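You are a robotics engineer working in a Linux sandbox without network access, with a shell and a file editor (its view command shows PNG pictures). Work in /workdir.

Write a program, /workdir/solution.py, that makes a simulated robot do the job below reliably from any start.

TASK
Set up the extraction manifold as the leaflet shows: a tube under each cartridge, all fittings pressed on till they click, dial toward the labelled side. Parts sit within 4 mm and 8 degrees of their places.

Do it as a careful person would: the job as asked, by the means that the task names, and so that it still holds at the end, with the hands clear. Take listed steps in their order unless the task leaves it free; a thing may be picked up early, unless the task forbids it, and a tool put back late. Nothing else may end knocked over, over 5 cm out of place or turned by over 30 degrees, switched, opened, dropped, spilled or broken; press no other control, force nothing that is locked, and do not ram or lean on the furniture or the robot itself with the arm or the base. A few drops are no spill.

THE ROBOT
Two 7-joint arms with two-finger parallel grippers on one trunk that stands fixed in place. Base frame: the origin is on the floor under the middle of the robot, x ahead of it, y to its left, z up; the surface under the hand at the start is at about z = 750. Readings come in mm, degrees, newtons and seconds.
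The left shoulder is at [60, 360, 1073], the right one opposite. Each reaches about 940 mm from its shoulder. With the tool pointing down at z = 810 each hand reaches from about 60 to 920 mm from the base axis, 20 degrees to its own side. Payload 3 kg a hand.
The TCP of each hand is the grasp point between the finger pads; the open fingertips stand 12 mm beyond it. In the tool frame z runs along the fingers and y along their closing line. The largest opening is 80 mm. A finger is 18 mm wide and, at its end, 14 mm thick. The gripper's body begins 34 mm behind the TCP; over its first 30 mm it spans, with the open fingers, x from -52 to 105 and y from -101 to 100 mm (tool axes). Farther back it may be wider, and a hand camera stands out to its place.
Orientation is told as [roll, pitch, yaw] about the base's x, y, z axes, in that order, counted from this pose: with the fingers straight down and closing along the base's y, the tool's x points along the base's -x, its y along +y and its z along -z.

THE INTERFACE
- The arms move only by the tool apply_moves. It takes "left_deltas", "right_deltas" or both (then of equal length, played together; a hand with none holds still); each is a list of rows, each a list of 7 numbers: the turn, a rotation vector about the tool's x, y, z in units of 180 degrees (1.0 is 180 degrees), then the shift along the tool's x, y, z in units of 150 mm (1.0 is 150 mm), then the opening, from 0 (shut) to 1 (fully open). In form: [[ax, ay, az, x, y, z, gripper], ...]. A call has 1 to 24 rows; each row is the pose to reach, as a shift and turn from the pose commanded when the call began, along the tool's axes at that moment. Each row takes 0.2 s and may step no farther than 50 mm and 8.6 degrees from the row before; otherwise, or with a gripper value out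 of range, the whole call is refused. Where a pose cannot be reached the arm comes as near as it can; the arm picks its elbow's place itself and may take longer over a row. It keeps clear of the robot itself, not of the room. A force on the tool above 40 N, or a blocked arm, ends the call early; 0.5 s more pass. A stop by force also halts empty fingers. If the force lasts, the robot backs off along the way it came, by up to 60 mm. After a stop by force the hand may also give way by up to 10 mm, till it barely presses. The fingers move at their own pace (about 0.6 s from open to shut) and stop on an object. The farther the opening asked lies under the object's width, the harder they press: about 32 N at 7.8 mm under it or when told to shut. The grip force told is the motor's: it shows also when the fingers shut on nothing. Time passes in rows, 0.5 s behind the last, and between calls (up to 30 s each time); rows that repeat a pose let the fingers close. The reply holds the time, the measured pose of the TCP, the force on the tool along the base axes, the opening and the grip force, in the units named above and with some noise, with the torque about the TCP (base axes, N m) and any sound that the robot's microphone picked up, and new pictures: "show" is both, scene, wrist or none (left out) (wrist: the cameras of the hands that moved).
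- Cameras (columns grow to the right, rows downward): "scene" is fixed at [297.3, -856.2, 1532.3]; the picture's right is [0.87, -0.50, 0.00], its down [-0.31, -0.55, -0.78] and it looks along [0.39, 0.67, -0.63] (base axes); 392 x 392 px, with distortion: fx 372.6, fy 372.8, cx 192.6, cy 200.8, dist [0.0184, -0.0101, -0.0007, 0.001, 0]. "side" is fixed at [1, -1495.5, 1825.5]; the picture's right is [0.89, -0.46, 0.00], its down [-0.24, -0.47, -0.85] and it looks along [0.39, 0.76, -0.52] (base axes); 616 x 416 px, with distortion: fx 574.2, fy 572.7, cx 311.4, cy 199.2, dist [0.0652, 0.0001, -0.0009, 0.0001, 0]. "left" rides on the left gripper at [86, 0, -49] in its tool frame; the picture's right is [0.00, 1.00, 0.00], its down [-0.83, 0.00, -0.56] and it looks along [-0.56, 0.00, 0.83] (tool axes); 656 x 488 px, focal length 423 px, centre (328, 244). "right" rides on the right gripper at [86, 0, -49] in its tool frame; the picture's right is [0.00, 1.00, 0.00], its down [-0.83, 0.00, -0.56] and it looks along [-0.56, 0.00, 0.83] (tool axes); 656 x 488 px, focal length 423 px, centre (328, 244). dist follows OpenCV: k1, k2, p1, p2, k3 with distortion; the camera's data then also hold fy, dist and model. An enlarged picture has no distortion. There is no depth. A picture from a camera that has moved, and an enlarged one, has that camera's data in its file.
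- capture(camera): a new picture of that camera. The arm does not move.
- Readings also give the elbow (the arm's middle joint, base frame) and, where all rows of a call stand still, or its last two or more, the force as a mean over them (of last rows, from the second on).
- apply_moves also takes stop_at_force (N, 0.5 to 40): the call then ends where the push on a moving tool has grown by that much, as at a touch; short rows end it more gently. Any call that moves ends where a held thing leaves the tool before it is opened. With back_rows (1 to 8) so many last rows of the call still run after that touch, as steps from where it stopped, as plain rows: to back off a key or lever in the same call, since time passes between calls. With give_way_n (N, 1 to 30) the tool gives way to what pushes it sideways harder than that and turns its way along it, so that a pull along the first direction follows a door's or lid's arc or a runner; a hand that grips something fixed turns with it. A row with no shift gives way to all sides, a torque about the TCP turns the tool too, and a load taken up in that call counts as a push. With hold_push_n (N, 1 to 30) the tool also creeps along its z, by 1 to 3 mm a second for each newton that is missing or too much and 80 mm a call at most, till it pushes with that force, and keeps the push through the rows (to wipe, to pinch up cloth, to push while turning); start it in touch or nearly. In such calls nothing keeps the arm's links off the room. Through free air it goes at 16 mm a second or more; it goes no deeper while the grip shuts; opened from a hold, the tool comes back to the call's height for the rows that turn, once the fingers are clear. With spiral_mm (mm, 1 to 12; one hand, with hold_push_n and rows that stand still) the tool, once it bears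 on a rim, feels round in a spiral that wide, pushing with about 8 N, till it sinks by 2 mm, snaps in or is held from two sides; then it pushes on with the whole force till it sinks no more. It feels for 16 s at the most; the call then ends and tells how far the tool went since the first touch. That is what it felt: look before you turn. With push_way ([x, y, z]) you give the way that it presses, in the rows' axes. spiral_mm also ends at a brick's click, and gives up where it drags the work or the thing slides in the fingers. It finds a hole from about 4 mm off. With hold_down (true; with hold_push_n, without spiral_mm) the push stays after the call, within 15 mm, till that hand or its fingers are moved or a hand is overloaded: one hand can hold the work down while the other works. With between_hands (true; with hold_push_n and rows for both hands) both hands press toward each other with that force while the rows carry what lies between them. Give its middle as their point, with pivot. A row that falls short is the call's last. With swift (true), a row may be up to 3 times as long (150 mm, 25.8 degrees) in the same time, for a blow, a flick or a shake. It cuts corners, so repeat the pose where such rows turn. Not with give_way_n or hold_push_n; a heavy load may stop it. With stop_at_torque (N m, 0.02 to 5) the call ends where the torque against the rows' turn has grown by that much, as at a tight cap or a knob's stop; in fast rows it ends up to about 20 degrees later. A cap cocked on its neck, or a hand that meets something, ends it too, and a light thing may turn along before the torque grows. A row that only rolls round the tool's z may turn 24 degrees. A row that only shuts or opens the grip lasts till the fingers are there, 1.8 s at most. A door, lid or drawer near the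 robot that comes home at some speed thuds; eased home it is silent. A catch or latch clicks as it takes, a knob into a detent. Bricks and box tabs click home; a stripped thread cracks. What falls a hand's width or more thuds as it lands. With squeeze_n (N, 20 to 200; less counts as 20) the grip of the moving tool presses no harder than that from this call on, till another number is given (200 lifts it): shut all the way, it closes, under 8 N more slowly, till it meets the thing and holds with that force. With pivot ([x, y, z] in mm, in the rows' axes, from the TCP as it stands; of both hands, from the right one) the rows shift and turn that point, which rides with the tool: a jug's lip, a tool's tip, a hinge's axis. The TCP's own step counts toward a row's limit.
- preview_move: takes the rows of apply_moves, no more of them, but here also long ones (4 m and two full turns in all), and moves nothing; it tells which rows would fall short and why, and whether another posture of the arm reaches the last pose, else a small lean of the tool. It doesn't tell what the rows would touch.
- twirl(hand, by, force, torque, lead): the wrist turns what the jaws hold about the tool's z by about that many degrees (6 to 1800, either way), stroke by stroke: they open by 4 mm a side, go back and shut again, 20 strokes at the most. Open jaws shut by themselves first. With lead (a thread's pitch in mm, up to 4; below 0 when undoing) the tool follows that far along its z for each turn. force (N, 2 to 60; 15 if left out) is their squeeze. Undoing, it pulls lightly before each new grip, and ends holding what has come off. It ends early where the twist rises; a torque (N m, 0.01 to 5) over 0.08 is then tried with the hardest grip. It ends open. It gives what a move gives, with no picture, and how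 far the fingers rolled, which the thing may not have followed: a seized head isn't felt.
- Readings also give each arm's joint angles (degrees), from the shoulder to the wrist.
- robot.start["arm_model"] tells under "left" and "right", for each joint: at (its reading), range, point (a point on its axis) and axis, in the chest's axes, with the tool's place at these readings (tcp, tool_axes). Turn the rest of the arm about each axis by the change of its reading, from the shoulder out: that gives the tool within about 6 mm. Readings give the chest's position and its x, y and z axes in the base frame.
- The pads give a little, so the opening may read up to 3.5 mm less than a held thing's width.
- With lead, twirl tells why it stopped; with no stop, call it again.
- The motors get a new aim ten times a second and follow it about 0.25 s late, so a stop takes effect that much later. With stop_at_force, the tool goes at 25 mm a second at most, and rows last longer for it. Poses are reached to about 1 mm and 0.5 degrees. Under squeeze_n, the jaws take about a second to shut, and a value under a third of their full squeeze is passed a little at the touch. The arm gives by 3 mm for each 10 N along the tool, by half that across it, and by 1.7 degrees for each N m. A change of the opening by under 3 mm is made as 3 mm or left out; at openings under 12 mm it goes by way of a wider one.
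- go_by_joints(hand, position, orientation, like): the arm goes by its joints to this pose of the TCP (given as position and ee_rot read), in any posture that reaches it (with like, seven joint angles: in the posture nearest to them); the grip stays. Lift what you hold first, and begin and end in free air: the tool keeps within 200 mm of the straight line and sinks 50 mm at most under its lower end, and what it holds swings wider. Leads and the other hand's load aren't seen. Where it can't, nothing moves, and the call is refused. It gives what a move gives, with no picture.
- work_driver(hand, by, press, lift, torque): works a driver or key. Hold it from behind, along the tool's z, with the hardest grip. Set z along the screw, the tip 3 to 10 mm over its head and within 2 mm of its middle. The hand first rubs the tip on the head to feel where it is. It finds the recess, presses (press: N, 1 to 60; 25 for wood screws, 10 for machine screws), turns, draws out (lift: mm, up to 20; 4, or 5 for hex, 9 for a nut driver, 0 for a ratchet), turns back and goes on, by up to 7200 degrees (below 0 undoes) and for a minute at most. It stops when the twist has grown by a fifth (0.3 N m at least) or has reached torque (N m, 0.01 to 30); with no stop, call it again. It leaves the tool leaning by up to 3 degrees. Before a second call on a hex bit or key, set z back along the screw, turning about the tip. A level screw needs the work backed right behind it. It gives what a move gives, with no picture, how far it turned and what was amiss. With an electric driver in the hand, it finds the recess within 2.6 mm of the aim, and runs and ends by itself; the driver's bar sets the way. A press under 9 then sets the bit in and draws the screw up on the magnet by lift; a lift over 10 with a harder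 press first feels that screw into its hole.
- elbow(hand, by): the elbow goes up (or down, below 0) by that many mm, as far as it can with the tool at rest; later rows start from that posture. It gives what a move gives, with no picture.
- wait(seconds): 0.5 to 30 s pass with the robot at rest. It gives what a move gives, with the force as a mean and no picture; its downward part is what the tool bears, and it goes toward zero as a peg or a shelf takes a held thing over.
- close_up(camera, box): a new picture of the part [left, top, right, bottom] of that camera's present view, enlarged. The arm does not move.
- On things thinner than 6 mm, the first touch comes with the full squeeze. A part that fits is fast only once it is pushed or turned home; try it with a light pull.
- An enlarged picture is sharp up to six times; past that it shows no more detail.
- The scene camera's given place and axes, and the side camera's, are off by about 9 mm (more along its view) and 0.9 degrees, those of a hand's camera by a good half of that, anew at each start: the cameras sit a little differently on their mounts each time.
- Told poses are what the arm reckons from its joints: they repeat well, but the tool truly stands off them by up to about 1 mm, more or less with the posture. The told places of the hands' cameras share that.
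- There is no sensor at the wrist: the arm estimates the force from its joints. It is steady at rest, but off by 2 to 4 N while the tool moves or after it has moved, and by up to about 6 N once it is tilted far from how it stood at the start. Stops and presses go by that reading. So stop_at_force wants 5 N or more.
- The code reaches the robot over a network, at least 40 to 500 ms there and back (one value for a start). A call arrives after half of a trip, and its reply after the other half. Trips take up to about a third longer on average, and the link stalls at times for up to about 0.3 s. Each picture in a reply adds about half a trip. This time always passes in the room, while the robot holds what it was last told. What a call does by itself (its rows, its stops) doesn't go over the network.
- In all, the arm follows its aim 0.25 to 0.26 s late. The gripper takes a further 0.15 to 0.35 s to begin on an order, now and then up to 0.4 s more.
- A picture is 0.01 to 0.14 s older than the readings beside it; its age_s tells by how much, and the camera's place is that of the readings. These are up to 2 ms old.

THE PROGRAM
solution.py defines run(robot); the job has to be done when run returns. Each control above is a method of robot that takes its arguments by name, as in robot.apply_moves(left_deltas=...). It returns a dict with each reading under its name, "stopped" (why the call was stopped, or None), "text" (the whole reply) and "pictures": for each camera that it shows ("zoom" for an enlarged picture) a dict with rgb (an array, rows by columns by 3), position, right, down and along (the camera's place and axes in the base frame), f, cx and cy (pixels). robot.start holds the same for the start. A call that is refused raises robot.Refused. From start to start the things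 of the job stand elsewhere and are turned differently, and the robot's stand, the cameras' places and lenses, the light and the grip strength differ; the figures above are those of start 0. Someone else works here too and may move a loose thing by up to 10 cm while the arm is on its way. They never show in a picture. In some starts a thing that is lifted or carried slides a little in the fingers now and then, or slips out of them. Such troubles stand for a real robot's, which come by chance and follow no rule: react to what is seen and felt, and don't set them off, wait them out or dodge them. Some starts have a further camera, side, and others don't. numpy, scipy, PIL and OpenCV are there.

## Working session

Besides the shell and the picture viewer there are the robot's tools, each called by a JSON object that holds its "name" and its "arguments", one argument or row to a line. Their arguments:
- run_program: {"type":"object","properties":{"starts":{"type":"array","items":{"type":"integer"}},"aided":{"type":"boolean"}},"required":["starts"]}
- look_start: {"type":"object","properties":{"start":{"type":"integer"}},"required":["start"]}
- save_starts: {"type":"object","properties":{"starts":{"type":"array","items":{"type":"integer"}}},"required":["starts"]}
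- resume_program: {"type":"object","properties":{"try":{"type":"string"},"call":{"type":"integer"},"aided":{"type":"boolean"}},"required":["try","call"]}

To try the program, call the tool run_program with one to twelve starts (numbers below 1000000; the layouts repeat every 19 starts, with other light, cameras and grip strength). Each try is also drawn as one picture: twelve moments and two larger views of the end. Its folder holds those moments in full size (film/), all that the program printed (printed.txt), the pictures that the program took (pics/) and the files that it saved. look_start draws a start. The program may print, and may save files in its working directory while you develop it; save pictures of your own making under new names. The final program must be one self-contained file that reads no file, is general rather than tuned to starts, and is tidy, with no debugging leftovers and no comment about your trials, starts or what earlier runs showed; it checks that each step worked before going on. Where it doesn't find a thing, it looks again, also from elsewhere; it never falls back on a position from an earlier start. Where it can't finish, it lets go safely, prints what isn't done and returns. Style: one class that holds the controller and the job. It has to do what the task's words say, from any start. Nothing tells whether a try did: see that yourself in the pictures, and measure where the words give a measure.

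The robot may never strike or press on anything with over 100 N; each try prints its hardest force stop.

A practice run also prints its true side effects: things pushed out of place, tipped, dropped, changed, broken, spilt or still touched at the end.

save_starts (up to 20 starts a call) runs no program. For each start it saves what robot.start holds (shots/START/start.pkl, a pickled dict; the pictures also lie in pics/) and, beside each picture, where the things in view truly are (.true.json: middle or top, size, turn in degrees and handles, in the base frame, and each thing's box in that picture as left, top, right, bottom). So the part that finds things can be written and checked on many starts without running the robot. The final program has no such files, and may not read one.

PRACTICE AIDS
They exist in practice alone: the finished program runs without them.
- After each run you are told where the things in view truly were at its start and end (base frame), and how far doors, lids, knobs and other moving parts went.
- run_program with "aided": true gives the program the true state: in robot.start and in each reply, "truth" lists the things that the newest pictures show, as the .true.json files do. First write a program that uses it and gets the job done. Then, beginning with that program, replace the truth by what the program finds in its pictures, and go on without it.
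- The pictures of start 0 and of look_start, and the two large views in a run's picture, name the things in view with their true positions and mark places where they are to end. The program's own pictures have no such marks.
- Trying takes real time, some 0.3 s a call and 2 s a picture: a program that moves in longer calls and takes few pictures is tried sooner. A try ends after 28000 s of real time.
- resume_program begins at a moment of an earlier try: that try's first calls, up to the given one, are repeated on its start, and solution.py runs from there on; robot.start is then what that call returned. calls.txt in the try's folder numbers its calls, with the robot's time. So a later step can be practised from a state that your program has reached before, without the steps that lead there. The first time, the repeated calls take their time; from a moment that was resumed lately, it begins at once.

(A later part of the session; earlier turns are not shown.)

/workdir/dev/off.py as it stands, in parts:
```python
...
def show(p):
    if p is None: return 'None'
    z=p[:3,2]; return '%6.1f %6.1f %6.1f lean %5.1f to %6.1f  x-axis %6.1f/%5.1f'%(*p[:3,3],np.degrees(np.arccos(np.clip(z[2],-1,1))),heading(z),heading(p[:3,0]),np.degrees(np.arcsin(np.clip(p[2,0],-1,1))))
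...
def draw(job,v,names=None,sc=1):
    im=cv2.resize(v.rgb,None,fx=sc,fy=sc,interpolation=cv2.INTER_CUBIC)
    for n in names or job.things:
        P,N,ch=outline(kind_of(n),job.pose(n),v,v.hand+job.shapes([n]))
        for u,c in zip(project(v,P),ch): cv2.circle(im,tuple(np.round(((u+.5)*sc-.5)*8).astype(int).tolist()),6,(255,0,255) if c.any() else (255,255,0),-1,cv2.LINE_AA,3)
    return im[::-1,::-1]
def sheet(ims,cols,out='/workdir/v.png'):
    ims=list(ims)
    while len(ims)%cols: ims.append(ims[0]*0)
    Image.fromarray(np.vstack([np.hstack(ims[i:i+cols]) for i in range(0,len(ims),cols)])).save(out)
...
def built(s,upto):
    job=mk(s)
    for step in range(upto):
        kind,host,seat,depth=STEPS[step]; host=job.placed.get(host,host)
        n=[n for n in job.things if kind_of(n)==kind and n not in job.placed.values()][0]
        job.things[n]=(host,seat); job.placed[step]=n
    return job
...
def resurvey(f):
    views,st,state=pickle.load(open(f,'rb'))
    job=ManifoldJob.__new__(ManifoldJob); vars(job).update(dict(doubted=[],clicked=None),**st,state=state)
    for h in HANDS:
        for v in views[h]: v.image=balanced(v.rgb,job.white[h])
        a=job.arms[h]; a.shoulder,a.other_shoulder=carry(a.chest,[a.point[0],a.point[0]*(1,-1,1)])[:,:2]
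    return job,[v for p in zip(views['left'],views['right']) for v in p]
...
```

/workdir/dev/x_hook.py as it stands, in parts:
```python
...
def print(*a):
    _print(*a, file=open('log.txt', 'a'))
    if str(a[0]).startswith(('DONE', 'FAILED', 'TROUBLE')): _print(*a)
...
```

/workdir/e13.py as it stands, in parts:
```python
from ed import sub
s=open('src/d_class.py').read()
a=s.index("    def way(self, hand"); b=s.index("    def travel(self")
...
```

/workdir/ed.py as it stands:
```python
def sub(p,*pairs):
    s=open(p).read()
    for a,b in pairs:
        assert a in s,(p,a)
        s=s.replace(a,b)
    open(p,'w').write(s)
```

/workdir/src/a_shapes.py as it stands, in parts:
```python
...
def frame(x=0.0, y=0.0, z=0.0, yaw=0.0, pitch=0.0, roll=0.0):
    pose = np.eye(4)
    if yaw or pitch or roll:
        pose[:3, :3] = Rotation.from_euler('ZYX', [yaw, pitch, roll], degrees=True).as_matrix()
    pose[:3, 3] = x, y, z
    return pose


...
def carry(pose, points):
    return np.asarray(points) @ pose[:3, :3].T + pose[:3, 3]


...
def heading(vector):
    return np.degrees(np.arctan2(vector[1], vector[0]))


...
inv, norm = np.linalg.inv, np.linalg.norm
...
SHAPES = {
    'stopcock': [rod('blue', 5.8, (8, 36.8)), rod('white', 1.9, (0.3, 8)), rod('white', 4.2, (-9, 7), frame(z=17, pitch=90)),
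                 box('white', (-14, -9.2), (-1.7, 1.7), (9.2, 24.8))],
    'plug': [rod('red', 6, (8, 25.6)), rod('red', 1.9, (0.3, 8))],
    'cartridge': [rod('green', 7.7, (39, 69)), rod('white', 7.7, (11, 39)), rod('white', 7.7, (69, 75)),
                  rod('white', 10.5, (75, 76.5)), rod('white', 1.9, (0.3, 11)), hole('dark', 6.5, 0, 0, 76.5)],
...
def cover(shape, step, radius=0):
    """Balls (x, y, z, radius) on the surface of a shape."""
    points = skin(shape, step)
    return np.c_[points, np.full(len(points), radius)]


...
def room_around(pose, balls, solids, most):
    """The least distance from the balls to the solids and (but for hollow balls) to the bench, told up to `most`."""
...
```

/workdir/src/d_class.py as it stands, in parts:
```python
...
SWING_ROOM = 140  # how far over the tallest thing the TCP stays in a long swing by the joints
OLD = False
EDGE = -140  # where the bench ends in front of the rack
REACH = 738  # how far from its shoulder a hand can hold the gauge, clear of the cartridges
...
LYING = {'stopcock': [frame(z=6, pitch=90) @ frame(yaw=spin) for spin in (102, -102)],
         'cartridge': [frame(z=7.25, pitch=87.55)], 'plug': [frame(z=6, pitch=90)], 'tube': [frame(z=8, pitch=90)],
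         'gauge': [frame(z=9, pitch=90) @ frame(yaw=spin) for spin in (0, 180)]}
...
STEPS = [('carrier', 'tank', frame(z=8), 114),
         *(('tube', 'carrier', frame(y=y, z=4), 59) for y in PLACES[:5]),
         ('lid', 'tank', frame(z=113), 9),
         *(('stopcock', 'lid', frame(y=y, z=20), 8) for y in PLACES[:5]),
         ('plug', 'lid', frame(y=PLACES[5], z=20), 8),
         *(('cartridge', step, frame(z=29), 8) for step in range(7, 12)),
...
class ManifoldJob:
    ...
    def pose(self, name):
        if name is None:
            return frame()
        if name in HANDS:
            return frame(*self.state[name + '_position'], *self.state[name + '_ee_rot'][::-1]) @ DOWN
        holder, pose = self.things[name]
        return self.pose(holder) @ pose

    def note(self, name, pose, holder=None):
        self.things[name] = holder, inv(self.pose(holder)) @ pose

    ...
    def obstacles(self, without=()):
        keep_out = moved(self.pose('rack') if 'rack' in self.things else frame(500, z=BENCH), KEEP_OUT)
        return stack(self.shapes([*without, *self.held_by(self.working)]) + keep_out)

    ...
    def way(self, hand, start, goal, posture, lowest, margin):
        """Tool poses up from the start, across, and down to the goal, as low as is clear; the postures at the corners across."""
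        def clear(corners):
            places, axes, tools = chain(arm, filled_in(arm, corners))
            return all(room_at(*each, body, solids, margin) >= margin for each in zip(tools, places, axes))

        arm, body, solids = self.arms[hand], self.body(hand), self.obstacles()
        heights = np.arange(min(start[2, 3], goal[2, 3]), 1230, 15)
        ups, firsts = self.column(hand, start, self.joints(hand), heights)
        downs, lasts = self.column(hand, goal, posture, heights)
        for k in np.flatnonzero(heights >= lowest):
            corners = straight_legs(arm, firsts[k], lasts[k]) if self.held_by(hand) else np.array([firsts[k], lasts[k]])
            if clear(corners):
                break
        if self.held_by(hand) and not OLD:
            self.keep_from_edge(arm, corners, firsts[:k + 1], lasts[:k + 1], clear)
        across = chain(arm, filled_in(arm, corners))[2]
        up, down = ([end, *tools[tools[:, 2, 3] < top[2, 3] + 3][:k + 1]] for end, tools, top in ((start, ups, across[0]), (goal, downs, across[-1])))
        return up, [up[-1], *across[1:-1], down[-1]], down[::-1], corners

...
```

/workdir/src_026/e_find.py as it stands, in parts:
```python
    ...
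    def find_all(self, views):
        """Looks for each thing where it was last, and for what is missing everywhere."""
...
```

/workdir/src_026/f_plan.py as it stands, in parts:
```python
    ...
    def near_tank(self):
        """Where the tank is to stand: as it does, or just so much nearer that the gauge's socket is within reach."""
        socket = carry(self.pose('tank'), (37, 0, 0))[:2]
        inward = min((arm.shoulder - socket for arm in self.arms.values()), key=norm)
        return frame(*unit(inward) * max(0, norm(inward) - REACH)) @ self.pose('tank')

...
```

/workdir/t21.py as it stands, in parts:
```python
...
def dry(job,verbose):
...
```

```bash
cd /workdir && cat src/e_find.py; cat dev/x_hook.py; cat t91.py m1.py
```

```text
    def refit(self, name, views, slack, least=CLEAR, reaches=(4, 2, 1.2, 1.2)):
        """Fits a known thing anew, in doubt also from a little aside; tells whether it was seen."""
        kind, known, others = kind_of(name), self.pose(name), self.shapes([name])
        pose, score = best_fit(kind, spun(kind, known), views, others, slack, reaches)
        if score < SURE:
            aside = [frame(*way * 0.8 * reaches[0]) @ known for way in np.vstack([np.eye(2), -np.eye(2)])]
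            other, better = best_fit(kind, aside, views, others, slack, reaches)
            pose, score = (other, better) if better > score + 0.05 else (pose, score)
        if score >= least:
            self.note(name, raised(pose, known[2, 3] - pose[2, 3]) if upright(known) else pose, self.things[name][0])
        return score >= least

    def add(self, kind, pose, holder=None):
        names = (f'{kind} {number}' for number in itertools.count(1))
        name = next(name for name in names if name not in self.things) if kind in NEEDED else kind
        self.note(name, pose, holder)
        return name

    def forget(self, name):
        for other in self.held_by(name):
            self.forget(other)
        self.placed = {step: other for step, other in self.placed.items() if other != name}
        del self.things[name]

    def missing(self, kind):
        return sum(kind_of(name) == kind for name in self.things) < NEEDED.get(kind, 1)

    def within_work(self, pose):
        """Whether a place is on the part of the bench that the job takes up."""
        if 'rack' not in self.things:
            return 250 < pose[0, 3] < 1000 and abs(pose[1, 3]) < 800
        x, y, _ = carry(inv(self.pose('rack')), pose[:3, 3])
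        return -220 < x < 215 and -850 < y < 420

    def accounted_for(self, view, pixel, colour):
        """Whether a known thing, or the hand, shows that colour there."""
        solids = stack(view.hand + self.shapes())
        rays = at_height(view, pixel + 3 * np.array([[0, 0], [1, 0], [-1, 0], [0, 1], [0, -1]]), BENCH)
        met, _ = cast(solids, view.pose[:3, 3], rays)
        return (solids.colour[met[met >= 0]] == colour).any()

    def sightings(self, kind, views, stances, slack, shelf=None):
        """Yields fits of a shape to the patches of its colour, the likeliest first; with a shelf, to those on it."""
        marks, colour, guesses = (stances @ SHAPES[kind][0][2])[:, :3, 3], SHAPES[kind][0][0], []
        for view in views:
            for pixel, area in spots(view, NAMES[colour]):
                poses = stances.copy()
                poses[:, :3, 3] += at_height(view, pixel, marks[:, 2:]) - marks
                mark = poses[0] @ SHAPES[kind][0][2]
                if self.within_work(mark) and (not shelf or (np.abs(inv(shelf[2]) @ mark[:, 3])[:2] < shelf[3][:2] + 12).all()):
                    share = area / mark_areas(kind, poses, view)
                    alike = likeness(kind, poses, view) * (share > 0.25) * (share < 1.5)
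                    guesses.append((alike.max(), view, pixel, poses[np.argsort(-alike)[:18 if kind == 'carrier' else 4]]))
        for alike, view, pixel, poses in sorted(guesses, key=lambda guess: -guess[0]):
            if alike > 0.25 and not self.accounted_for(view, pixel, colour):
                pose, score = best_fit(kind, poses, [view], self.shapes(), slack, (7, 5, 3, 2))
                if score > 0.8 * SEEN:
                    yield *best_fit(kind, twins(kind, pose, 180), views, self.shapes(), slack, (5, 3, 1.5)), None

    def in_rack(self, kind, views):
        """Yields fits to what stands in the rack's free holes."""
        for seat in self.free_holes(kind, 360) if 'rack' in self.things else ():
            poses = np.array([self.pose('rack') @ seat @ frame(yaw=spin) for spin in range(0, 360, 360 if kind in ROUND else 45)])
            if max(likeness(kind, poses, view).max() for view in views) > 0.15:
                yield *best_fit(kind, poses, views, self.shapes(), SEATED, (3, 2)), 'rack'

    def lying(self, kind, views):
        """Yields fits to what lies on the bench, has fallen on the rack or the lid, or is propped on something."""
        shelves = [solid for name, part in (('rack', slice(3)), ('lid', slice(1, 2))) if name in self.things
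                   for solid in moved(self.pose(name), SHAPES[name][part])]
        props = [frame(pitch=-22), frame(z=0.37 * GRIP[kind][3], pitch=22)]
        searches = [(None, [frame()], LOOSE, 3 + 3 * NEEDED[kind]), *((shelf, [frame()], ASKEW, 4) for shelf in shelves),
                    (None, props, ASKEW, 6)]
        for shelf, slopes, slack, most in searches:
            level = shelf[2][2, 3] + shelf[3][2] if shelf else BENCH
            stances = np.array([frame(z=level, yaw=yaw) @ slope @ stance
                                for yaw in range(0, 360, 15) for slope in slopes for stance in LYING[kind]])
            yield from itertools.islice(self.sightings(kind, views, stances, slack, shelf), most)

    def trust(self, pose):
        """A fit counts less where close looks have shown nothing."""
        return 0.8 ** sum(gap(pose, other)[0] < 40 for other in self.doubted)

    def find(self, kind, fits):
        """Adds things of a kind until none is missing: clear fits at once, fair ones if none is better."""
        def take(pose, score, holder, least):
            vacant = room_around(pose @ SHAPES[kind][0][2], np.zeros((1, 4)), self.obstacles(), 2) > 0
            if score >= least and self.missing(kind) and vacant:
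                self.add(kind, pose, holder)

        fair = []
        for pose, score, holder in fits if self.missing(kind) else ():
            fair.append((pose, score * self.trust(pose), holder))
            take(*fair[-1], SURE)
            if not self.missing(kind):
                break
        for each in sorted(fair, key=lambda each: -each[1]):
            take(*each, SEEN)

    def find_standing(self, kind, views, stances):
        found = self.sightings('filled rack' if kind == 'rack' else kind, views, np.array(stances), UPRIGHT)
        self.find(kind, itertools.islice(found, 6))

    def find_stack(self, views):
        """Finds the tank anew, where it was or where a label shows; the topmost big thing in it tells which is right."""
        top = [name for name in ('tank', 'carrier', 'lid') if name in self.things and self.base(name) == 'tank'][-1]
        best, places = (self.pose(top), SEEN), [self.pose('tank')]
        known, self.things = self.things, {name: self.things[name] for name in self.things if self.base(name) != 'tank'}
        places += [each[0] for each in itertools.islice(self.sightings('tank', views, np.array(STANDING['tank']), UPRIGHT), 3)]
        self.things = known
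        for place in places:
            self.note('tank', place)
            found = fit(top, self.pose(top), views, self.shapes([top]), UPRIGHT, (7, 4, 2, 1.2, 1.2))
            best = max(best, found, key=lambda each: each[1])
        self.shift(top, best[0])

    def find_at_seat(self, views):
        """Looks whether the next step's thing is at its seat already: home, or else to be taken again."""
        number, (kind, host, seat, depth) = self.next_step()
        goal = self.pose(host) @ seat
        leans = [frame(z=depth - 1, pitch=pitch, roll=roll) for pitch, roll in itertools.product((0, -15, 15), repeat=2)]
        pose, score = best_fit(kind, goal @ np.array([frame(), *leans]), views, self.shapes(), ASKEW, (7, 5, 3, 1.5))
        if score >= CLEAR and upright(pose):
            if gap(pose, goal)[0] < 5 and (kind not in FITTINGS or self.clicked == number):
                self.placed[number] = self.add(kind, goal, host)
            elif score * self.trust(pose) >= CLEAR and max(likeness(kind, pose[None], view)[0] for view in views) > 0.25:
                self.add(kind, pose)

    def find_all(self, views):
        """Looks for each thing where it was last, and for what is missing everywhere."""
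        if 'rack' in self.things:
            self.refit('rack', views, UPRIGHT, SEEN, (18, 10, 5, 2, 1.2))
        if 'tank' in self.things:
            self.find_stack(views)
        for name in self.held_by(None) + self.held_by('rack'):
            if name not in ('rack', 'tank') and not self.refit(name, views, SEATED if upright(self.pose(name)) else LOOSE):
                self.forget(name)
        if 'tank' in self.things and self.missing(self.next_step()[1][0]):
            self.find_at_seat(views)
        for kind, stances in STANDING.items():
            self.find_standing(kind, views, stances)
        for kind in NEEDED:
            self.find(kind, itertools.chain(self.in_rack(kind, views), self.lying(kind, views)))


# ================= development hook
import sys, pickle, base64, zlib, time, traceback
from PIL import Image
np.set_printoptions(suppress=True, precision=1, linewidth=200)
DEV = SimpleNamespace(calls=0, pics=0, job=None, move=0, quiet=False, skip=False, troubles=0, most=10, watch=0, truth='')
_print = print
def print(*a):
    _print(*a, file=open('log.txt', 'a'))
    if str(a[0]).startswith(('DONE', 'FAILED', 'TROUBLE')): _print(*a)
def _tl(T):
    y, p, r = Rotation.from_matrix((T @ DOWN)[:3, :3]).as_euler('ZYX', degrees=True)
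    return '%.0f/%.0f' % (y, p) + ('r%.0f' % r if abs(r) > 3 else '')
class Spy:
    def __init__(self, robot):
        self.robot, self.start, self.Refused = robot, robot.start, robot.Refused
    def __getattr__(self, what):
        def call(**kw):
            try: r = getattr(self.robot, what)(**kw)
            except self.Refused as e:
                print('      refused', what, str(e)[:100], np.array(kw.get('like', 0))); raise
            DEV.calls += 1
            if what in ('capture', 'close_up', 'preview_move'): return r
            hand = kw.get('hand') or ('left' if 'left_deltas' in kw else 'right')
            opts = {k: v for k, v in kw.items() if 'deltas' not in k and k not in ('hand', 'position', 'orientation', 'like')}
            extra = {k: v for k, v in r.items() if not k.startswith(('left', 'right', 'chest', 'stopped')) and k not in ('pictures', 'text', 'time_s', 'stopped', 'truth')}
            if DEV.watch and what == 'go_by_joints' or DEV.watch > 1:
                Image.fromarray(self.robot.close_up(camera='scene', box=[96, 96, 330, 330])['pictures']['zoom']['rgb']).save('w%03d.jpg' % DEV.calls)
            if what == 'go_by_joints': print('      joints', np.array(r[hand + '_joint angles']), 'asked', np.array(kw['like']))
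            if abs(r[hand + '_ft_force'][2]) > 3.9: extra['T'] = r[hand + '_torque']
            print('   #%d t%.0f %s %s n%d %s p%s F%s o%.1f g%.0f %s %s' % (DEV.calls, r['time_s'], hand[0], what[:5], len(kw.get(hand + '_deltas', ())), opts or '', np.array(r[hand + '_position']),
                  np.array(r[hand + '_ft_force']), r[hand + '_opening'], r[hand + '_grip_force'], (r['stopped'] or '').replace('the force on the tool changed by as much as was asked', 'FORCE').replace('; the commanded pose is now the measured one', '')[:150], extra or ''))
            if DEV.truth:
                t = self.robot.capture(camera='scene')['truth']
                print('      truth', [(e['name'][-9:], *np.round(e['centre'], 1).tolist()) for e in (t['things'] if isinstance(t, dict) else t) if DEV.truth in e['name']])
            if 'hold_push_n' in kw or 'click' in r['text'] or 'thud' in r['text']: print('TEXT', repr([l for l in r['text'].split('\n') if not l.startswith(('left', 'right', 'chest', 'time_s'))]))
            return r
        return call
_fit = fit
def fit(kind, pose, views, others, slack, reaches=(4, 2, 1.2, 1.2), axes=None):
    p, sc = _fit(kind, pose, views, others, slack, reaches, axes)
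    record(kind, pose, p, sc, views, others, slack, reaches, axes)
    return p, sc
def record(kind, pose, p, sc, views, others, slack, reaches=(4, 2, 1.2, 1.2), axes=None):
    if hasattr(views[-1], 'fits') and not DEV.quiet:
        views = views[-1:]
        views[0].fits.append(dict(kind=kind, before=pose, pose=p, score=sc, others=others, slack=slack, reaches=reaches, axes=axes))
        print('  fit v%d %s %.2f d%s r%s' % (views[0].number, kind, sc, p[:3, 3] - pose[:3, 3], untwist(p @ inv(pose))[3:]))
        pickle.dump({k: v for k, v in vars(views[0]).items() if k not in ('image', 'rgb')}, open('v%03d.pkl' % views[0].number, 'wb'))
_best_fit = best_fit
def best_fit(kind, poses, *how):
    DEV.quiet = True
    p, sc = _best_fit(kind, poses, *how)
    DEV.quiet = False
    record(kind, poses[0], p, sc, *how)
    return p, sc
def report(self, trouble):
    print('TROUBLE step %d call %d' % (len(self.placed), DEV.calls), str(trouble)[:110])
    DEV.troubles += 1
    if DEV.troubles > DEV.most: raise KeyboardInterrupt('too many')
ManifoldJob.report = report
_survey = ManifoldJob.survey
def survey(self):
    if DEV.skip: return
    _survey(self)
    print('  found', {k: sum(kind_of(n) == k for n in self.things) for k in [*NEEDED, *STANDING]})
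ManifoldJob.survey = survey
_free = ManifoldJob.free_hand
def free_hand(self):
    if not DEV.skip: _free(self)
ManifoldJob.free_hand = free_hand
_overview = ManifoldJob.overview
def overview(self):
    views = _overview(self)
    if self.surveys:
        pickle.dump(({h: [SimpleNamespace(**{k: x for k, x in vars(v).items() if k != 'image'}) for v in views[h]] for h in HANDS},
                     {k: v for k, v in vars(self).items() if k not in ('robot', 'state')}, {k: v for k, v in self.state.items() if k != 'pictures'}), open('survey%04d.pkl' % DEV.calls, 'wb'))
    return views
ManifoldJob.overview = overview
_look = ManifoldJob.look
def look(self, hand, points=None):
    v = _look(self, hand, points)
    if points is not None:
        v.fits, v.number, v.white, v.tool = [], DEV.calls, self.white[hand], self.pose(hand)
        Image.fromarray(v.rgb).save('v%03d.jpg' % v.number, quality=95, subsampling=0)
    return v
ManifoldJob.look = look
_plan = ManifoldJob.plan
def plan(self, step):
    DEV.skip = False
    st = {k: v for k, v in vars(self).items() if k not in ('robot', 'state')}
    pickle.dump((DEV.calls, st), open('state%04d.pkl' % DEV.calls, 'wb'))
    m = _plan(self, step)
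    print('MOVE call %d t%.0f step %d: %s %s %s>%s to %s %s cost %.1f %s' % (DEV.calls, self.state['time_s'], len(self.placed), m.name, m.hand, _tl(self.pose(m.name) @ m.grip.take),
          _tl(self.pose(m.host) @ m.seat @ m.grip.held), m.host, m.seat[:3, 3], m.cost, m.way if m.way.any() else ''))
    return m
ManifoldJob.plan = plan
def run(robot):
    job = DEV.job = ManifoldJob(Spy(robot)) if not RESUME else ManifoldJob.__new__(ManifoldJob)
    try:
        if RESUME:
            DEV.calls, st = pickle.loads(zlib.decompress(base64.b64decode(RESUME)))
            vars(job).update(st, robot=Spy(robot), state=robot.start)
            DEV.skip = True
        job.build()
        job.finish()
        print('DONE' if len(job.placed) == len(STEPS) else 'FAILED gave up step %d' % len(job.placed), 't%.0f' % job.state['time_s'])
    except BaseException as e:
        print('FAILED step', len(job.placed), repr(e)[:200], '' if isinstance(e, KeyboardInterrupt) else traceback.format_exc().splitlines()[-6:-1])
exec(open('/workdir/dev/off.py').read())
exec(open('/workdir/t21.py').read().split("if __name__")[0].split('\n',1)[1])
job,V=resurvey(sys.argv[1]); job.find_all(V); print(dry(job,True))
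# Monte Carlo: a slipped thing on / near the rack; can the planner get it?
exec(open('/workdir/dev/off.py').read())
exec(open('/workdir/t21.py').read().split("if __name__")[0].split('\n',1)[1].replace("while len(job.placed)<len(STEPS) and len(out)<70","while len(job.placed)<=job.upto and len(out)<14"))
def case(seed):
    rng=np.random.default_rng(seed); s=int(rng.integers(19))
    step=int(rng.choice([1,2,3,4,5,7,8,9,10,11,12,13,14,15,16,17,18])); kind=STEPS[step][0]
    job=built(s,step)
    # lying things of earlier-handled kinds stay where they are; the slipped thing is the last of its kind
    names=[n for n in job.things if kind_of(n)==kind and n not in job.placed.values()]
    last=max(k for k,st in enumerate(STEPS) if st[0]==kind)
    job=built(s,last); name=[n for n in job.things if kind_of(n)==kind and n not in job.placed.values()][0]
    rack=job.pose('rack'); solids=job.obstacles([name]); body=cover(SHAPES[kind],4,-1)
    hole=RACK_SEATS[kind][rng.integers(len(RACK_SEATS[kind]))][:2,3]
    for _ in range(500):
        x,y=hole+rng.normal(0,35,2)
        level=0 if not(-27<x<170 and -19.5<y<231) else 13 if x<33 else 33.5 if x<98 else 44
        st=LYING[kind][rng.integers(len(LYING[kind]))]
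        p=frame(yaw=rng.uniform(0,360))@st; p[:2,3]-=carry(p,(0,0,GRIP[kind][3]/2))[:2]
        p=rack@frame(x,y,level+0.4)@p
        if x<210 and room_around(p,body,solids,3)>0: break
    else: return None
    job.note(name,p); job.upto=last
    job.drawn=True
    t0=time.time(); n,txt=dry(job,True)
    return seed,s,kind,'%.0f,%.0f,%.0f h%.0f'%(x,y,level,heading((inv(rack)@p)[:3,2])),n,'FAIL' if 'FAIL' in txt or n>=14 else 'ok','t%.0f'%(time.time()-t0),txt if len(sys.argv)<3 else ''
if __name__=='__main__':
    for seed in (range(int(sys.argv[1]),int(sys.argv[2])) if len(sys.argv)>2 else [int(sys.argv[1])]):
        print(*(case(seed) or ['none']),flush=True)
```

```bash
cd /workdir && export OMP_NUM_THREADS=1 && python - <<'E'
from ed import sub
sub('src/d_class.py',("OLD = False\n",""),(" and not OLD",""),
("""        up, down = ([end, *tools[tools[:, 2, 3] < top[2, 3] + 3][:k + 1]] for end, tools, top in ((start, ups, across[0]), (goal, downs, across[-1])))
""","""        up = [start, *ups[ups[:, 2, 3] < across[0, 2, 3] + 3][:k + 1]]
        down = [goal, *downs[downs[:, 2, 3] < across[-1, 2, 3] + 3][:k + 1]]
"""))
E
./mk.sh; cat dev/off.py | head -80; cat t21.py; ls runs/027_start149 | head -50; time python t91.py runs/027_start149/survey0593.pkl
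```

```text
import pickle,time,sys,glob,json,os,re
from PIL import Image
import numpy as np
np.set_printoptions(suppress=True,precision=2,linewidth=200)
exec(''.join(open(f).read() for f in sorted(glob.glob('/workdir/src/*.py'))))
def show(p):
    if p is None: return 'None'
    z=p[:3,2]; return '%6.1f %6.1f %6.1f lean %5.1f to %6.1f  x-axis %6.1f/%5.1f'%(*p[:3,3],np.degrees(np.arccos(np.clip(z[2],-1,1))),heading(z),heading(p[:3,0]),np.degrees(np.arcsin(np.clip(p[2,0],-1,1))))
def load(s,recal=False):
    views,st,last,m=pickle.load(open(f'/workdir/dev/sv{s}.pkl','rb'))
    job=ManifoldJob(SimpleNamespace(start=st)); job.state=last
    for h in HANDS:
        job.white[h]=np.median(views[h][0].rgb.reshape(-1,3),0)+1
        for v in views[h]: v.image=balanced(v.rgb,job.white[h])
        if recal: m[h]=camera_mount(views[h])
        job.mount[h]=m[h]
    if recal:
        pickle.dump(({h:[SimpleNamespace(**{k:x for k,x in vars(v).items() if k not in('image','tints','classes')}) for v in views[h]] for h in HANDS},st,last,m),open(f'/workdir/dev/sv{s}.pkl','wb'))
    return job,[v for p in zip(views['left'],views['right']) for v in p]
def draw(job,v,names=None,sc=1):
    im=cv2.resize(v.rgb,None,fx=sc,fy=sc,interpolation=cv2.INTER_CUBIC)
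    for n in names or job.things:
        P,N,ch=outline(kind_of(n),job.pose(n),v,v.hand+job.shapes([n]))
        for u,c in zip(project(v,P),ch): cv2.circle(im,tuple(np.round(((u+.5)*sc-.5)*8).astype(int).tolist()),6,(255,0,255) if c.any() else (255,255,0),-1,cv2.LINE_AA,3)
    return im[::-1,::-1]
def sheet(ims,cols,out='/workdir/v.png'):
    ims=list(ims)
    while len(ims)%cols: ims.append(ims[0]*0)
    Image.fromarray(np.vstack([np.hstack(ims[i:i+cols]) for i in range(0,len(ims),cols)])).save(out)
def truth(s):
    return [t for t in json.load(open(f'/workdir/shots/{s%19}/pics/000_scene.true.json'))['things']]
def detail(kind,pose,v,others,reach=1,size=(490,365),pad=12):
    P,N,ch=outline(kind,pose,v,v.hand+others)
    if not len(P): return np.zeros((size[1],size[0],3),np.uint8)
    sh,cl,px=edge_shifts(v,P,N,ch,reach)
    U=project(v,P); U2=project(v,P+sh[:,None]*N)
    lo,hi=U.min(0)-pad,U.max(0)+pad; sc=min(size[0]/(hi-lo)[0],size[1]/(hi-lo)[1]); o=(lo+hi)/2-np.array(size)/2/sc
    im=cv2.warpAffine(v.rgb,np.array([[sc,0,-o[0]*sc],[0,sc,-o[1]*sc]]),size,flags=cv2.INTER_CUBIC)
    for u,u2,c,k in zip(U,U2,cl,ch):
        col=(0,255,0) if c>0.3 else (255,255,0) if c>0.1 else (255,0,0)
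        a,b=[tuple(np.round((w-o)*sc*8).astype(int).tolist()) for w in (u,u2)]
        cv2.line(im,a,b,col,1,cv2.LINE_AA,3); cv2.circle(im,a,12 if k.any() else 6,col,-1,cv2.LINE_AA,3)
    return np.ascontiguousarray(im[::-1,::-1])
KN={'glass manifold tank':('tank',(0,11.5,61)),'white tube carrier':('carrier',(0,0,51)),'white manifold lid':('lid',(0,0,21)),'amber test tube':('tube',(0,0,50)),'blue stopcock':('stopcock',(-4,0,18.5)),'green sorbent cartridge':('cartridge',(0,0,38.2))}
def getv(run,n):
    d=glob.glob(f'/workdir/runs/{run}')[0]
    v=SimpleNamespace(**pickle.load(open(f'{d}/v{n:03d}.pkl','rb'))); v.rgb=np.array(Image.open(f'{d}/v{n:03d}.jpg')); v.image=balanced(v.rgb,v.white); return v
def over(v,fits=None,key='pose'):
    im=v.rgb.copy()
    for f in fits or v.fits:
        P,N,ch=outline(f['kind'],f[key],v,v.hand+f['others'])
        if not len(P): continue
        sh,cl,px=edge_shifts(v,P,N,ch,1.5)
        for u,u2,c,k in zip(project(v,P),project(v,P+sh[:,None]*N),cl,ch):
            col=(0,255,0) if c>0.3 else (255,255,0) if c>0.1 else (255,0,0)
            a,b=[tuple(np.round(w*8).astype(int).tolist()) for w in (u,u2)]
            cv2.line(im,a,b,col,1,cv2.LINE_AA,3); cv2.circle(im,a,10 if k.any() else 5,col,-1,cv2.LINE_AA,3)
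    return np.ascontiguousarray(im[::-1,::-1])
def tl(T):
    y,p,r=Rotation.from_matrix((T@DOWN)[:3,:3]).as_euler('ZYX',degrees=True); return '%.0f/%.0f'%(y,p)+('r%.0f'%r if abs(r)>8 else '')
def mk(s):
    job=ManifoldJob(SimpleNamespace(start=pickle.load(open(f'/workdir/dev/sv{s}.pkl','rb'))[1])); job.things=pickle.load(open(f'/workdir/dev/th{s}.pkl','rb')); return job
def built(s,upto):
    job=mk(s)
    for step in range(upto):
        kind,host,seat,depth=STEPS[step]; host=job.placed.get(host,host)
        n=[n for n in job.things if kind_of(n)==kind and n not in job.placed.values()][0]
        job.things[n]=(host,seat); job.placed[step]=n
    return job
def why(job,name,tool,opening):
    o=[]
    for h in HANDS:
        j,r=postures(job.arms[h],tool[None]); o.append('%s%d'%(h[0],r[0]))
    for gi,g in enumerate(hand_balls(opening)):
        for n in job.things:
            if n==name: continue
            r=room_around(tool,g,stack(moved(job.pose(n),SHAPES[kind_of(n)])),9)
            rb=room_around(tool,g,stack(moved(frame(5000),SHAPES['plug'])),9)
            if r<4 and r<rb: o.append('g%d:%s %.1f'%(gi,n,r))
        if rb<4: o.append('g%d:bench %.1f'%(gi,rb))
exec(open('/workdir/dev/off.py').read())
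def tl(T):
    y,p,r=Rotation.from_matrix((T@DOWN)[:3,:3]).as_euler('ZYX',degrees=True); return '%.0f/%.0f'%(y,p)+('r%.0f'%r if abs(r)>8 else '')
def dry(job,verbose):
    out=[]; rng=np.random.default_rng(0)
    while len(job.placed)<len(STEPS) and len(out)<70:
        step=len(job.placed)
        kind,host,seat,depth=STEPS[step]
        host=job.placed.get(host,host)
        try: m=job.plan((kind,host,seat,depth))
        except RuntimeError as e:
            if job.held_by(job.working): out.append('FAIL held '+str(e)); break
            left=[n for n in job.things if kind_of(n)==kind and n not in job.placed.values()]
            out.append('FAIL '+str(e)+' '+show(inv(job.pose('rack'))@job.pose(left[0]))[:42])
            job.things[left[0]]=(host,seat); job.placed[step]=left[0]; continue
        a=job.pose(m.name)@m.grip.take; b=job.pose(m.host)@m.seat@m.grip.held; job.working=m.hand; tag=''
        if m.way.any():
            n=m.act.args[0]; job.things[m.name]=(m.hand,inv(m.grip.held)); job.spent.append(b)
            y,p,r=Rotation.from_matrix((b@DOWN)[:3,:3]).as_euler('ZYX',degrees=True)
            job.state=dict(job.state); job.state[m.hand+'_position']=raised(b,100)[:3,3]; job.state[m.hand+'_ee_rot']=[r,p,y]; job.state[m.hand+'_opening']=m.grip.width-1
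            p=job.pose(n); o=min(strokes(kind_of(n),p),key=lambda e:norm(e[0][:3,3]-(job.pose('rack')@m.seat)[:3,3])+norm(e[1]-m.way))[2]
            job.note(n,frame(*(o-carry(p,(0,0,GRIP[kind_of(n)][3]/2)))[:2])@p); tag=' PUSH %s %.0f,%.0f'%(n[:2],*m.way[:2])
        elif m.name=='tank': tag=' DRAW %.0f'%gap(job.pose('tank'),job.pose('rack')@m.seat)[0]; job.note('tank',job.pose('rack')@m.seat); job.drawn=True
        elif not m.depth: job.note(m.name,job.pose('rack')@m.seat)
        else: job.things[m.name]=(m.host,m.seat)
        fin=m.host!='rack'
        if fin: job.placed[step]=m.name
        out.append('%s%s %s %s>%s%s %.1f%s'%(m.name[:2],m.name[-1] if m.name[-1].isdigit() else '',m.hand[0].upper(),tl(a),tl(b),'' if fin else ' @%.0f,%.0f'%tuple(m.seat[:2,3]),m.cost,tag))
    return len(out),' | '.join(out if verbose else [o for o in out if any(k in o for k in('FAIL','PUSH','DRAW','ga1')) or float(o.split()[-1])>4])
if __name__=='__main__':
  for s in map(int,sys.argv[1:]):
    job=ManifoldJob(SimpleNamespace(start=pickle.load(open(f'dev/sv{s}.pkl','rb'))[1])); job.things=pickle.load(open(f'dev/th{s}.pkl','rb'))
    t0=time.time(); r=dry(job,len(sys.argv)<3)
    print(s,'rack %.0f,%.0f'%tuple(job.pose('rack')[:2,3]),'t %.0f'%(time.time()-t0),*r,flush=True)
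calls.txt
film
film.png
log.txt
pics
printed.txt
solution.py
state0016.pkl
state0031.pkl
state0043.pkl
state0061.pkl
state0072.pkl
state0095.pkl
state0117.pkl
state0133.pkl
state0149.pkl
state0165.pkl
state0181.pkl
state0198.pkl
state0214.pkl
state0228.pkl
state0251.pkl
state0267.pkl
state0287.pkl
state0303.pkl
state0318.pkl
state0328.pkl
state0347.pkl
state0357.pkl
state0371.pkl
state0381.pkl
state0400.pkl
state0422.pkl
state0438.pkl
state0451.pkl
state0465.pkl
state0489.pkl
state0506.pkl
state0518.pkl
state0540.pkl
state0559.pkl
state0573.pkl
state0596.pkl
state0612.pkl
state0628.pkl
state0646.pkl
state0664.pkl
state0682.pkl
state0700.pkl
survey0593.pkl
(1, 'FAIL no gauge can be reached  136.3  -86.9    9.0 lean  91.8 to   73.3 ')
real	0m2.668s
user	0m2.593s
sys	0m0.044s
```

```bash
cd /workdir && export OMP_NUM_THREADS=1 && cat > p1.py <<'E'
exec(open('/workdir/dev/off.py').read())
job,V=resurvey('runs/027_start149/survey0593.pkl'); job.find_all(V)
R=job.pose('rack')
for n in job.things: print(n,job.things[n][0],show(inv(R)@job.pose(n)))
print(show(R))
sheet([draw(job,v) for v in V[:4]],2)
E
python p1.py; sed -n 80,200p dev/off.py; cat m9.py | head -30
```

```text
rack None   -0.0    0.0   -0.0 lean   0.0 to   98.7  x-axis    0.0/  0.0
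tank None  108.5 -195.0    0.0 lean   0.0 to  120.7  x-axis   -0.5/  0.0
lid tank  108.5 -195.0  113.0 lean   0.0 to  120.7  x-axis   -0.5/  0.0
carrier tank  108.5 -195.0    8.0 lean   0.0 to  120.7  x-axis   -0.5/  0.0
tube 1 carrier  108.7 -114.2   12.0 lean   0.1 to -101.4  x-axis   14.5/  0.0
tube 2 carrier  108.9 -142.2   12.0 lean   0.1 to  -97.0  x-axis   14.5/  0.0
tube 3 carrier  108.5 -170.3   12.0 lean   0.1 to -103.8  x-axis   -0.5/  0.0
tube 4 carrier  109.2 -220.9   12.0 lean   0.2 to  -56.6  x-axis   -0.5/ -0.1
tube 5 carrier  108.1 -248.2   12.0 lean   0.1 to  -94.3  x-axis   -0.5/  0.0
cartridge 1 stopcock 4  109.2 -114.8  162.0 lean   0.2 to   95.2  x-axis  -73.2/  0.2
cartridge 2 stopcock 2  109.9 -142.4  162.0 lean   0.3 to   50.0  x-axis   -3.0/ -0.2
cartridge 3 stopcock 1  108.8 -248.9  162.0 lean   0.7 to   34.3  x-axis   47.2/ -0.7
cartridge 4 stopcock 3  108.2 -220.8  162.0 lean   0.3 to   24.0  x-axis   16.1/ -0.3
cartridge 5 stopcock 5  108.7 -170.0  162.0 lean   0.2 to  147.1  x-axis   43.1/  0.0
stopcock 1 lid  108.2 -249.0  133.0 lean   0.5 to   51.8  x-axis    2.9/ -0.3
stopcock 2 lid  109.1 -142.3  133.0 lean   0.3 to   68.4  x-axis   -2.8/ -0.1
stopcock 3 lid  108.1 -220.5  133.0 lean   0.1 to   86.4  x-axis    1.2/ -0.0
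stopcock 5 lid  108.6 -170.4  133.0 lean   0.4 to -174.5  x-axis   -1.6/  0.4
plug 1 lid  108.0 -276.5  133.0 lean   0.3 to  -87.7  x-axis   59.5/  0.2
stopcock 4 lid  109.1 -114.6  133.0 lean   0.3 to   32.8  x-axis    1.5/ -0.2
gauge 1 None  136.3  -86.9    9.0 lean  91.8 to   73.3  x-axis   60.3/ 88.2
 511.7  -66.9  750.0 lean   0.0 to  -46.2  x-axis    0.3/ -0.0
        if rb<4: o.append('g%d:bench %.1f'%(gi,rb))
    return tl(tool)+' '+' '.join(o)
def resurvey(f):
    views,st,state=pickle.load(open(f,'rb'))
    job=ManifoldJob.__new__(ManifoldJob); vars(job).update(dict(doubted=[],clicked=None),**st,state=state)
    for h in HANDS:
        for v in views[h]: v.image=balanced(v.rgb,job.white[h])
        a=job.arms[h]; a.shoulder,a.other_shoulder=carry(a.chest,[a.point[0],a.point[0]*(1,-1,1)])[:,:2]
    return job,[v for p in zip(views['left'],views['right']) for v in p]
def count(job,k): return sum(kind_of(n)==k for n in job.things)
exec(open('/workdir/dev/off.py').read())
# slips: where the hand was, where the thing was found
for d in sorted(glob.glob('runs/01[5-9]_*')+glob.glob('runs/02[0-9]_*')):
    if not os.path.exists(d+'/log.txt'): continue
    L=open(d+'/log.txt').read().split('\n'); mv=None
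    S=sorted(glob.glob(d+'/state*.pkl'))
    for i,l in enumerate(L):
        if l.startswith('MOVE'): mv=l; t0=None; rows=[]
        m=re.match(r'   #(\d+) t(\d+) (.) (\w+) n(\d+) (.*)p\[([^\]]*)\].* o([\d.]+) g(\d+) (.*)',l)
        if not m or not mv: continue
        if t0 is None and int(m[9])>15 and m[5]=='1' and float(m[8])>3: t0=int(m[2]); p0=np.array(m[7].split(),float); rows=[]; continue
        if t0 is not None: rows.append(m[4][:2]+m[5])
        if 'left the tool' in l:
            call=int(m[1]); p=np.array(m[7].split(),float); name=re.search(r': (\w+( \d)?) (left|right)',mv)[1]
            before=[f for f in S if int(f[-8:-4])<=call][-1]; after=[f for f in S if int(f[-8:-4])>call]
            def P(f):
                st=pickle.load(open(f,'rb'))[1]; job=ManifoldJob.__new__(ManifoldJob); vars(job).update(st)
                return job,{n:(job.pose(n)@SHAPES[kind_of(n)][0][2])[:3,3] for n in job.things if job.base(n) and job.things[job.base(n)][0] not in HANDS}
            jb,B=P(before); end='?'
            if after:
                ja,A=P(after[0]); new=[a for n,a in A.items() if kind_of(n)==kind_of(name) and all(norm(a-b)>12 for k,b in B.items() if k!=name and kind_of(k)==kind_of(name))]
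                end=' '.join('d%s=%.0f z%.0f'%(np.round(a-p)[:2],norm((a-p)[:2]),a[2]-750) for a in new) or 'LOST'
            r=carry(inv(jb.pose('rack')),p)
            row=re.search(r'row (\d+)',l)
            print(d[5:],name[:5],'dt%d'%(int(m[2])-(t0 or 0)),*rows,'row',row and row[1],'from',np.round(p0-p),'at rack',np.round(r),end)
```

View /workdir/v.png

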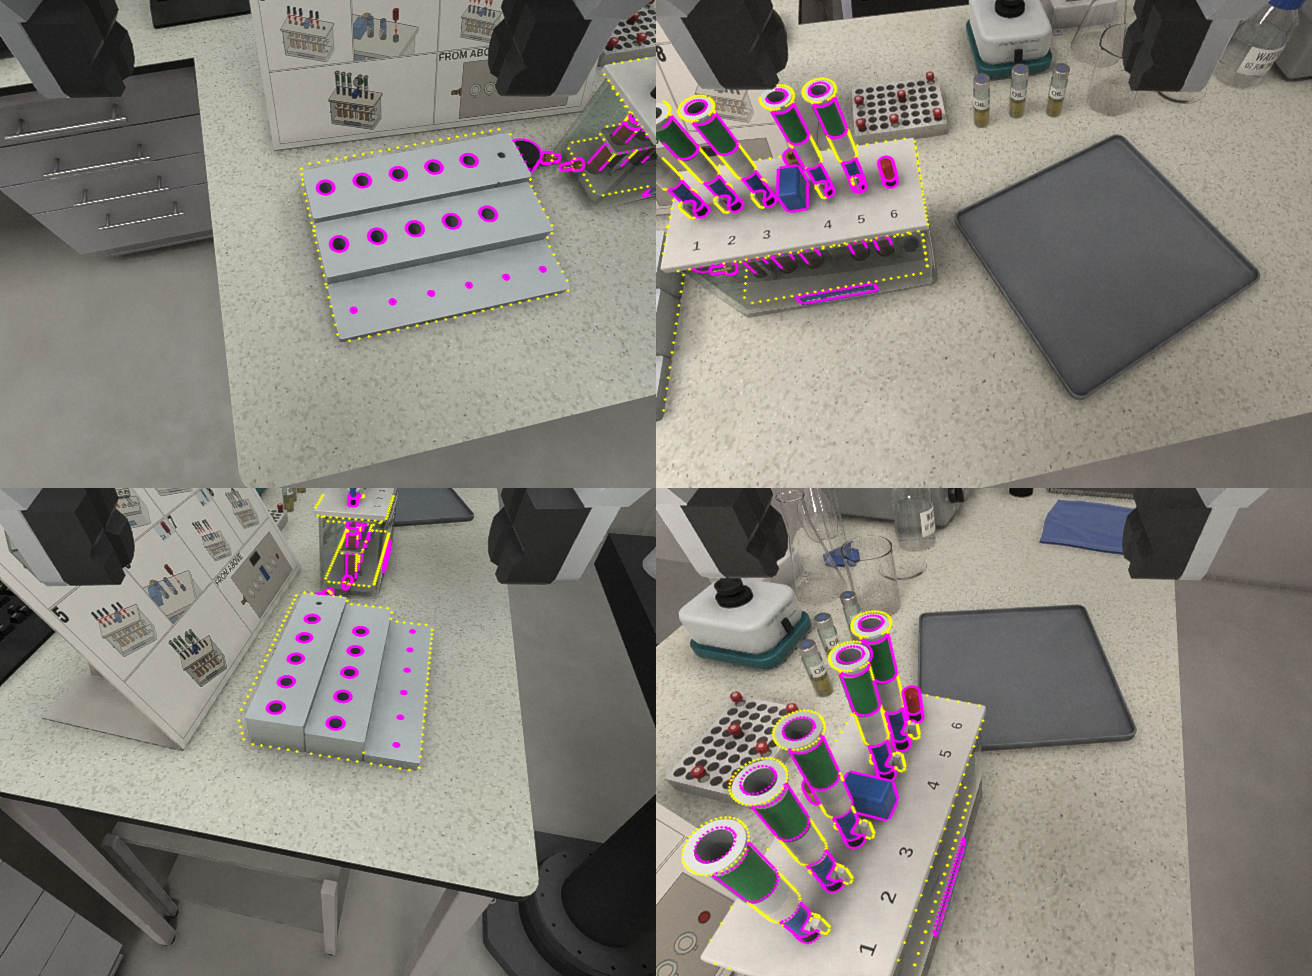

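```bash
cd /workdir && export OMP_NUM_THREADS=1 && cat > p2.py <<'E'
# Monte Carlo: slipped gauge
exec(open('/workdir/dev/off.py').read())
exec(open('/workdir/t21.py').read().split("if __name__")[0].split('\n',1)[1].replace("while len(job.placed)<len(STEPS) and len(out)<70","while len(job.placed)<=job.upto and len(out)<10"))
def setup(seed):
    rng=np.random.default_rng(seed); s=int(rng.integers(19)); kind='gauge'
    job=built(s,18); name='gauge 1'
    job.note('tank',job.near_tank())
    rack=job.pose('rack'); solids=job.obstacles([name]); body=cover(SHAPES[kind],4,-1)
    a=np.array([134,2.]); b=carry(inv(rack)@job.pose('lid'),(37,0,0))[:2]
    hole=a+(b-a)*np.clip(rng.uniform(-0.7,1),0,1)
    for _ in range(500):
        x,y=hole+rng.normal(0,40,2)
        level=0 if not(-27<x<170 and -19.5<y<231) else 13 if x<33 else 33.5 if x<98 else 44
        st=LYING[kind][rng.integers(len(LYING[kind]))]
        p=frame(yaw=rng.uniform(0,360))@st; p[:2,3]-=carry(p,(0,0,40))[:2]
        p=rack@frame(x,y,level+0.4)@p
        tk=carry(inv(job.pose('tank')),carry(p,(0,0,40)))
        if x<205 and room_around(p,body,solids,3)>0 and (abs(tk[0])>50 or abs(tk[1])>105): break
    else: return None
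    job.note(name,p); job.upto=18
    return job,s,x,y,level
def case(seed):
    job,s,x,y,level=setup(seed); rack=job.pose('rack'); p=job.pose('gauge 1')
    t0=time.time(); n,txt=dry(job,True)
    return seed,s,'tank %.0f,%.0f'%tuple((inv(rack)@job.pose('tank'))[:2,3]),'%.0f,%.0f,%.0f h%.0f'%(x,y,level,heading((inv(rack)@p)[:3,2])),n,'FAIL' if 'FAIL' in txt or n>=10 else 'ok','t%.0f'%(time.time()-t0),txt if len(sys.argv)<3 else ''
if __name__=='__main__':
    for seed in (range(int(sys.argv[1]),int(sys.argv[2])) if len(sys.argv)>2 else [int(sys.argv[1])]):
        print(*(case(seed) or ['none']),flush=True)
E
(python p2.py 0 20 > a.txt & python p2.py 20 40 > b.txt; wait); cat a.txt b.txt
```

```text
0 16 tank 108,-195 160,6,44 h-67 3 ok t2 
1 8 tank 92,-197 170,-289,0 h-99 1 FAIL t1 
2 15 tank 111,-196 112,41,44 h54 3 ok t3 
3 15 tank 111,-196 153,-8,44 h-109 1 FAIL t1 
4 13 tank 112,-214 136,-59,0 h-46 1 FAIL t1 
5 12 tank 113,-200 191,-107,0 h115 1 FAIL t1 
6 8 tank 92,-197 156,9,44 h-8 4 ok t13 
7 17 tank 105,-176 176,-169,0 h96 1 FAIL t1 
8 13 tank 112,-214 183,-149,0 h152 1 FAIL t1 
9 8 tank 92,-197 68,28,34 h-102 1 FAIL t1 
10 14 tank 73,-206 103,13,44 h-175 3 ok t11 
11 2 tank 111,-220 185,-52,0 h53 1 FAIL t1 
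12 11 tank 106,-194 182,-178,0 h-165 1 FAIL t1 
13 17 tank 105,-176 183,-124,0 h-163 1 FAIL t1 
14 2 tank 111,-220 99,108,44 h23 3 ok t3 
15 17 tank 105,-176 197,-146,0 h-72 1 FAIL t1 
16 10 tank 106,-202 119,17,44 h67 3 ok t3 
17 14 tank 73,-206 112,-48,0 h77 1 FAIL t1 
18 16 tank 108,-195 183,-122,0 h-135 1 FAIL t1 
19 11 tank 106,-194 180,-175,0 h-61 1 FAIL t1 
20 16 tank 108,-195 159,-14,44 h119 2 ok t1 
21 5 tank 105,-182 65,8,34 h-133 4 ok t14 
22 14 tank 73,-206 70,40,34 h19 3 ok t2 
23 0 tank 83,-189 162,-62,0 h126 1 FAIL t1 
24 7 tank 109,-219 125,26,44 h-65 3 ok t2 
25 9 tank 106,-186 112,1,44 h-117 3 ok t2 
26 16 tank 108,-195 117,-1,44 h-160 1 FAIL t1 
27 0 tank 83,-189 173,-41,0 h-25 1 FAIL t1 
28 12 tank 113,-200 39,-206,0 h-85 1 FAIL t1 
29 17 tank 105,-176 126,-15,44 h8 1 FAIL t1 
30 2 tank 111,-220 154,-0,44 h-84 3 ok t2 
31 10 tank 106,-202 144,33,44 h-8 3 ok t3 
32 16 tank 108,-195 64,15,34 h-61 1 FAIL t1 
33 16 tank 108,-195 161,-49,0 h-148 1 FAIL t1 
34 1 tank 97,-197 190,-135,0 h117 1 FAIL t1 
35 1 tank 97,-197 153,3,44 h59 1 FAIL t1 
36 7 tank 109,-219 123,-7,44 h-114 3 ok t2 
37 3 tank 103,-200 84,-57,0 h115 1 FAIL t1 
38 4 tank 104,-199 164,8,44 h-24 3 ok t2 
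39 18 tank 87,-208 139,-78,0 h-151 1 FAIL t1 
```

```bash
cd /workdir && export OMP_NUM_THREADS=1 && python m9.py | cut -c1-170
```

```text
017_start0 stopc dt6 ap23 row 23 from [ -79.  212. -153.] at rack [  81. -213.  197.] LOST
017_start10 carri dt2 ap14 row 5 from [   1.   -0. -137.] at rack [  22. -501.  230.] d[-0.  1.]=1 z87
017_start4 stopc dt4 ap3 go0 row None from [ -13. -262.  -67.] at rack [-68. 207. 103.] ?
019_start102 gauge dt2 ap15 row 6 from [   1.    0. -167.] at rack [139.   1. 246.] d[  76. -126.]=147 z9
019_start107 stopc dt7 ap24 ap10 row 6 from [ 103.   50. -110.] at rack [ -86. -213.  125.] d[  5. -85.]=85 z6
019_start114 tube  dt1 ap10 row 5 from [  -0.    2. -116.] at rack [134. 125. 211.] d[1. 2.]=2 z47
022_start111 carri dt1 ap15 row 5 from [  -0.    0. -127.] at rack [  14. -512.  221.] d[ 0. -2.]=2 z87
022_start113 gauge dt2 ap11 row 6 from [  0.  -2. -45.] at rack [134.   4. 124.] LOST
022_start113 stopc dt4 ap9 go0 row None from [  -4.    8. -296.] at rack [-77.  24. 312.] LOST
022_start122 stopc dt3 ap9 row 9 from [  -0.    1. -310.] at rack [-52. 275. 326.] d[-43.  47.]=63 z6
024_start124 plug  dt4 ap16 ap4 row 1 from [164. 248. -16.] at rack [-79.  45.  29.] d[-1.  0.]=1 z6
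024_start128 tube  dt2 ap13 row 4 from [ -0.  -1. -93.] at rack [134.  42. 193.] d[ 0. -0.]=0 z48
024_start130 stopc dt5 ap8 go0 row None from [  14. -206. -273.] at rack [-13.  -9. 288.] d[ 31. 188.]=191 z20
024_start132 stopc dt8 ap9 go0 ap6 row 5 from [ -85.  284. -102.] at rack [ -7.   6. 117.] d[ 7. -6.]=9 z28
025_start140 stopc dt5 ap24 row 22 from [  80. -139. -103.] at rack [-79. -61. 118.] LOST
025_start141 stopc dt8 ap22 ap2 ap24 row 6 from [ -91.  247. -133.] at rack [  94. -247.  176.] d[-25.  11.]=27 z138
025_start141 plug  dt5 ap9 go0 row None from [ -10.  -52. -283.] at rack [ -98. -191.  298.] LOST
025_start146 stopc dt3 ap14 row 11 from [ 13.  29. -35.] at rack [-91. -92.  48.] d[12.  3.]=13 z5
026_start166 carri dt2 ap23 row 5 from [  0.   0. -98.] at rack [  23. -511.  191.] d[2. 4.]=4 z87
026_start166 lid dt1 ap21 row 5 from [ -1.  -0. -96.] at rack [ 131. -468.  142.] d[-0. -1.]=1 z34
027_start148 stopc dt6 ap3 go0 go0 go0 row None from [-59.   8. -68.] at rack [-29.   1.  83.] d[21. 24.]=32 z19
027_start148 stopc dt3 ap3 go0 row None from [-16.  -0. -59.] at rack [-71.   7.  75.] d[-60.  14.]=61 z6
027_start148 cartr dt5 ap3 go0 go0 row None from [-64.  48. -67.] at rack [-69. 134.  84.] d[ 182. -306.]=356 z217
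027_start149 gauge dt2 ap22 row 5 from [  0.  -0. -86.] at rack [135.   1. 164.] d[  6. -76.]=76 z9
027_start153 stopc dt8 ap24 ap11 row 5 from [  84. -232.  -84.] at rack [-76.  42.  99.] LOST
027_start163 cartr dt5 ap24 row 22 from [130. 303. -54.] at rack [-76. -32.  69.] d[-7. 31.]=32 z10
```

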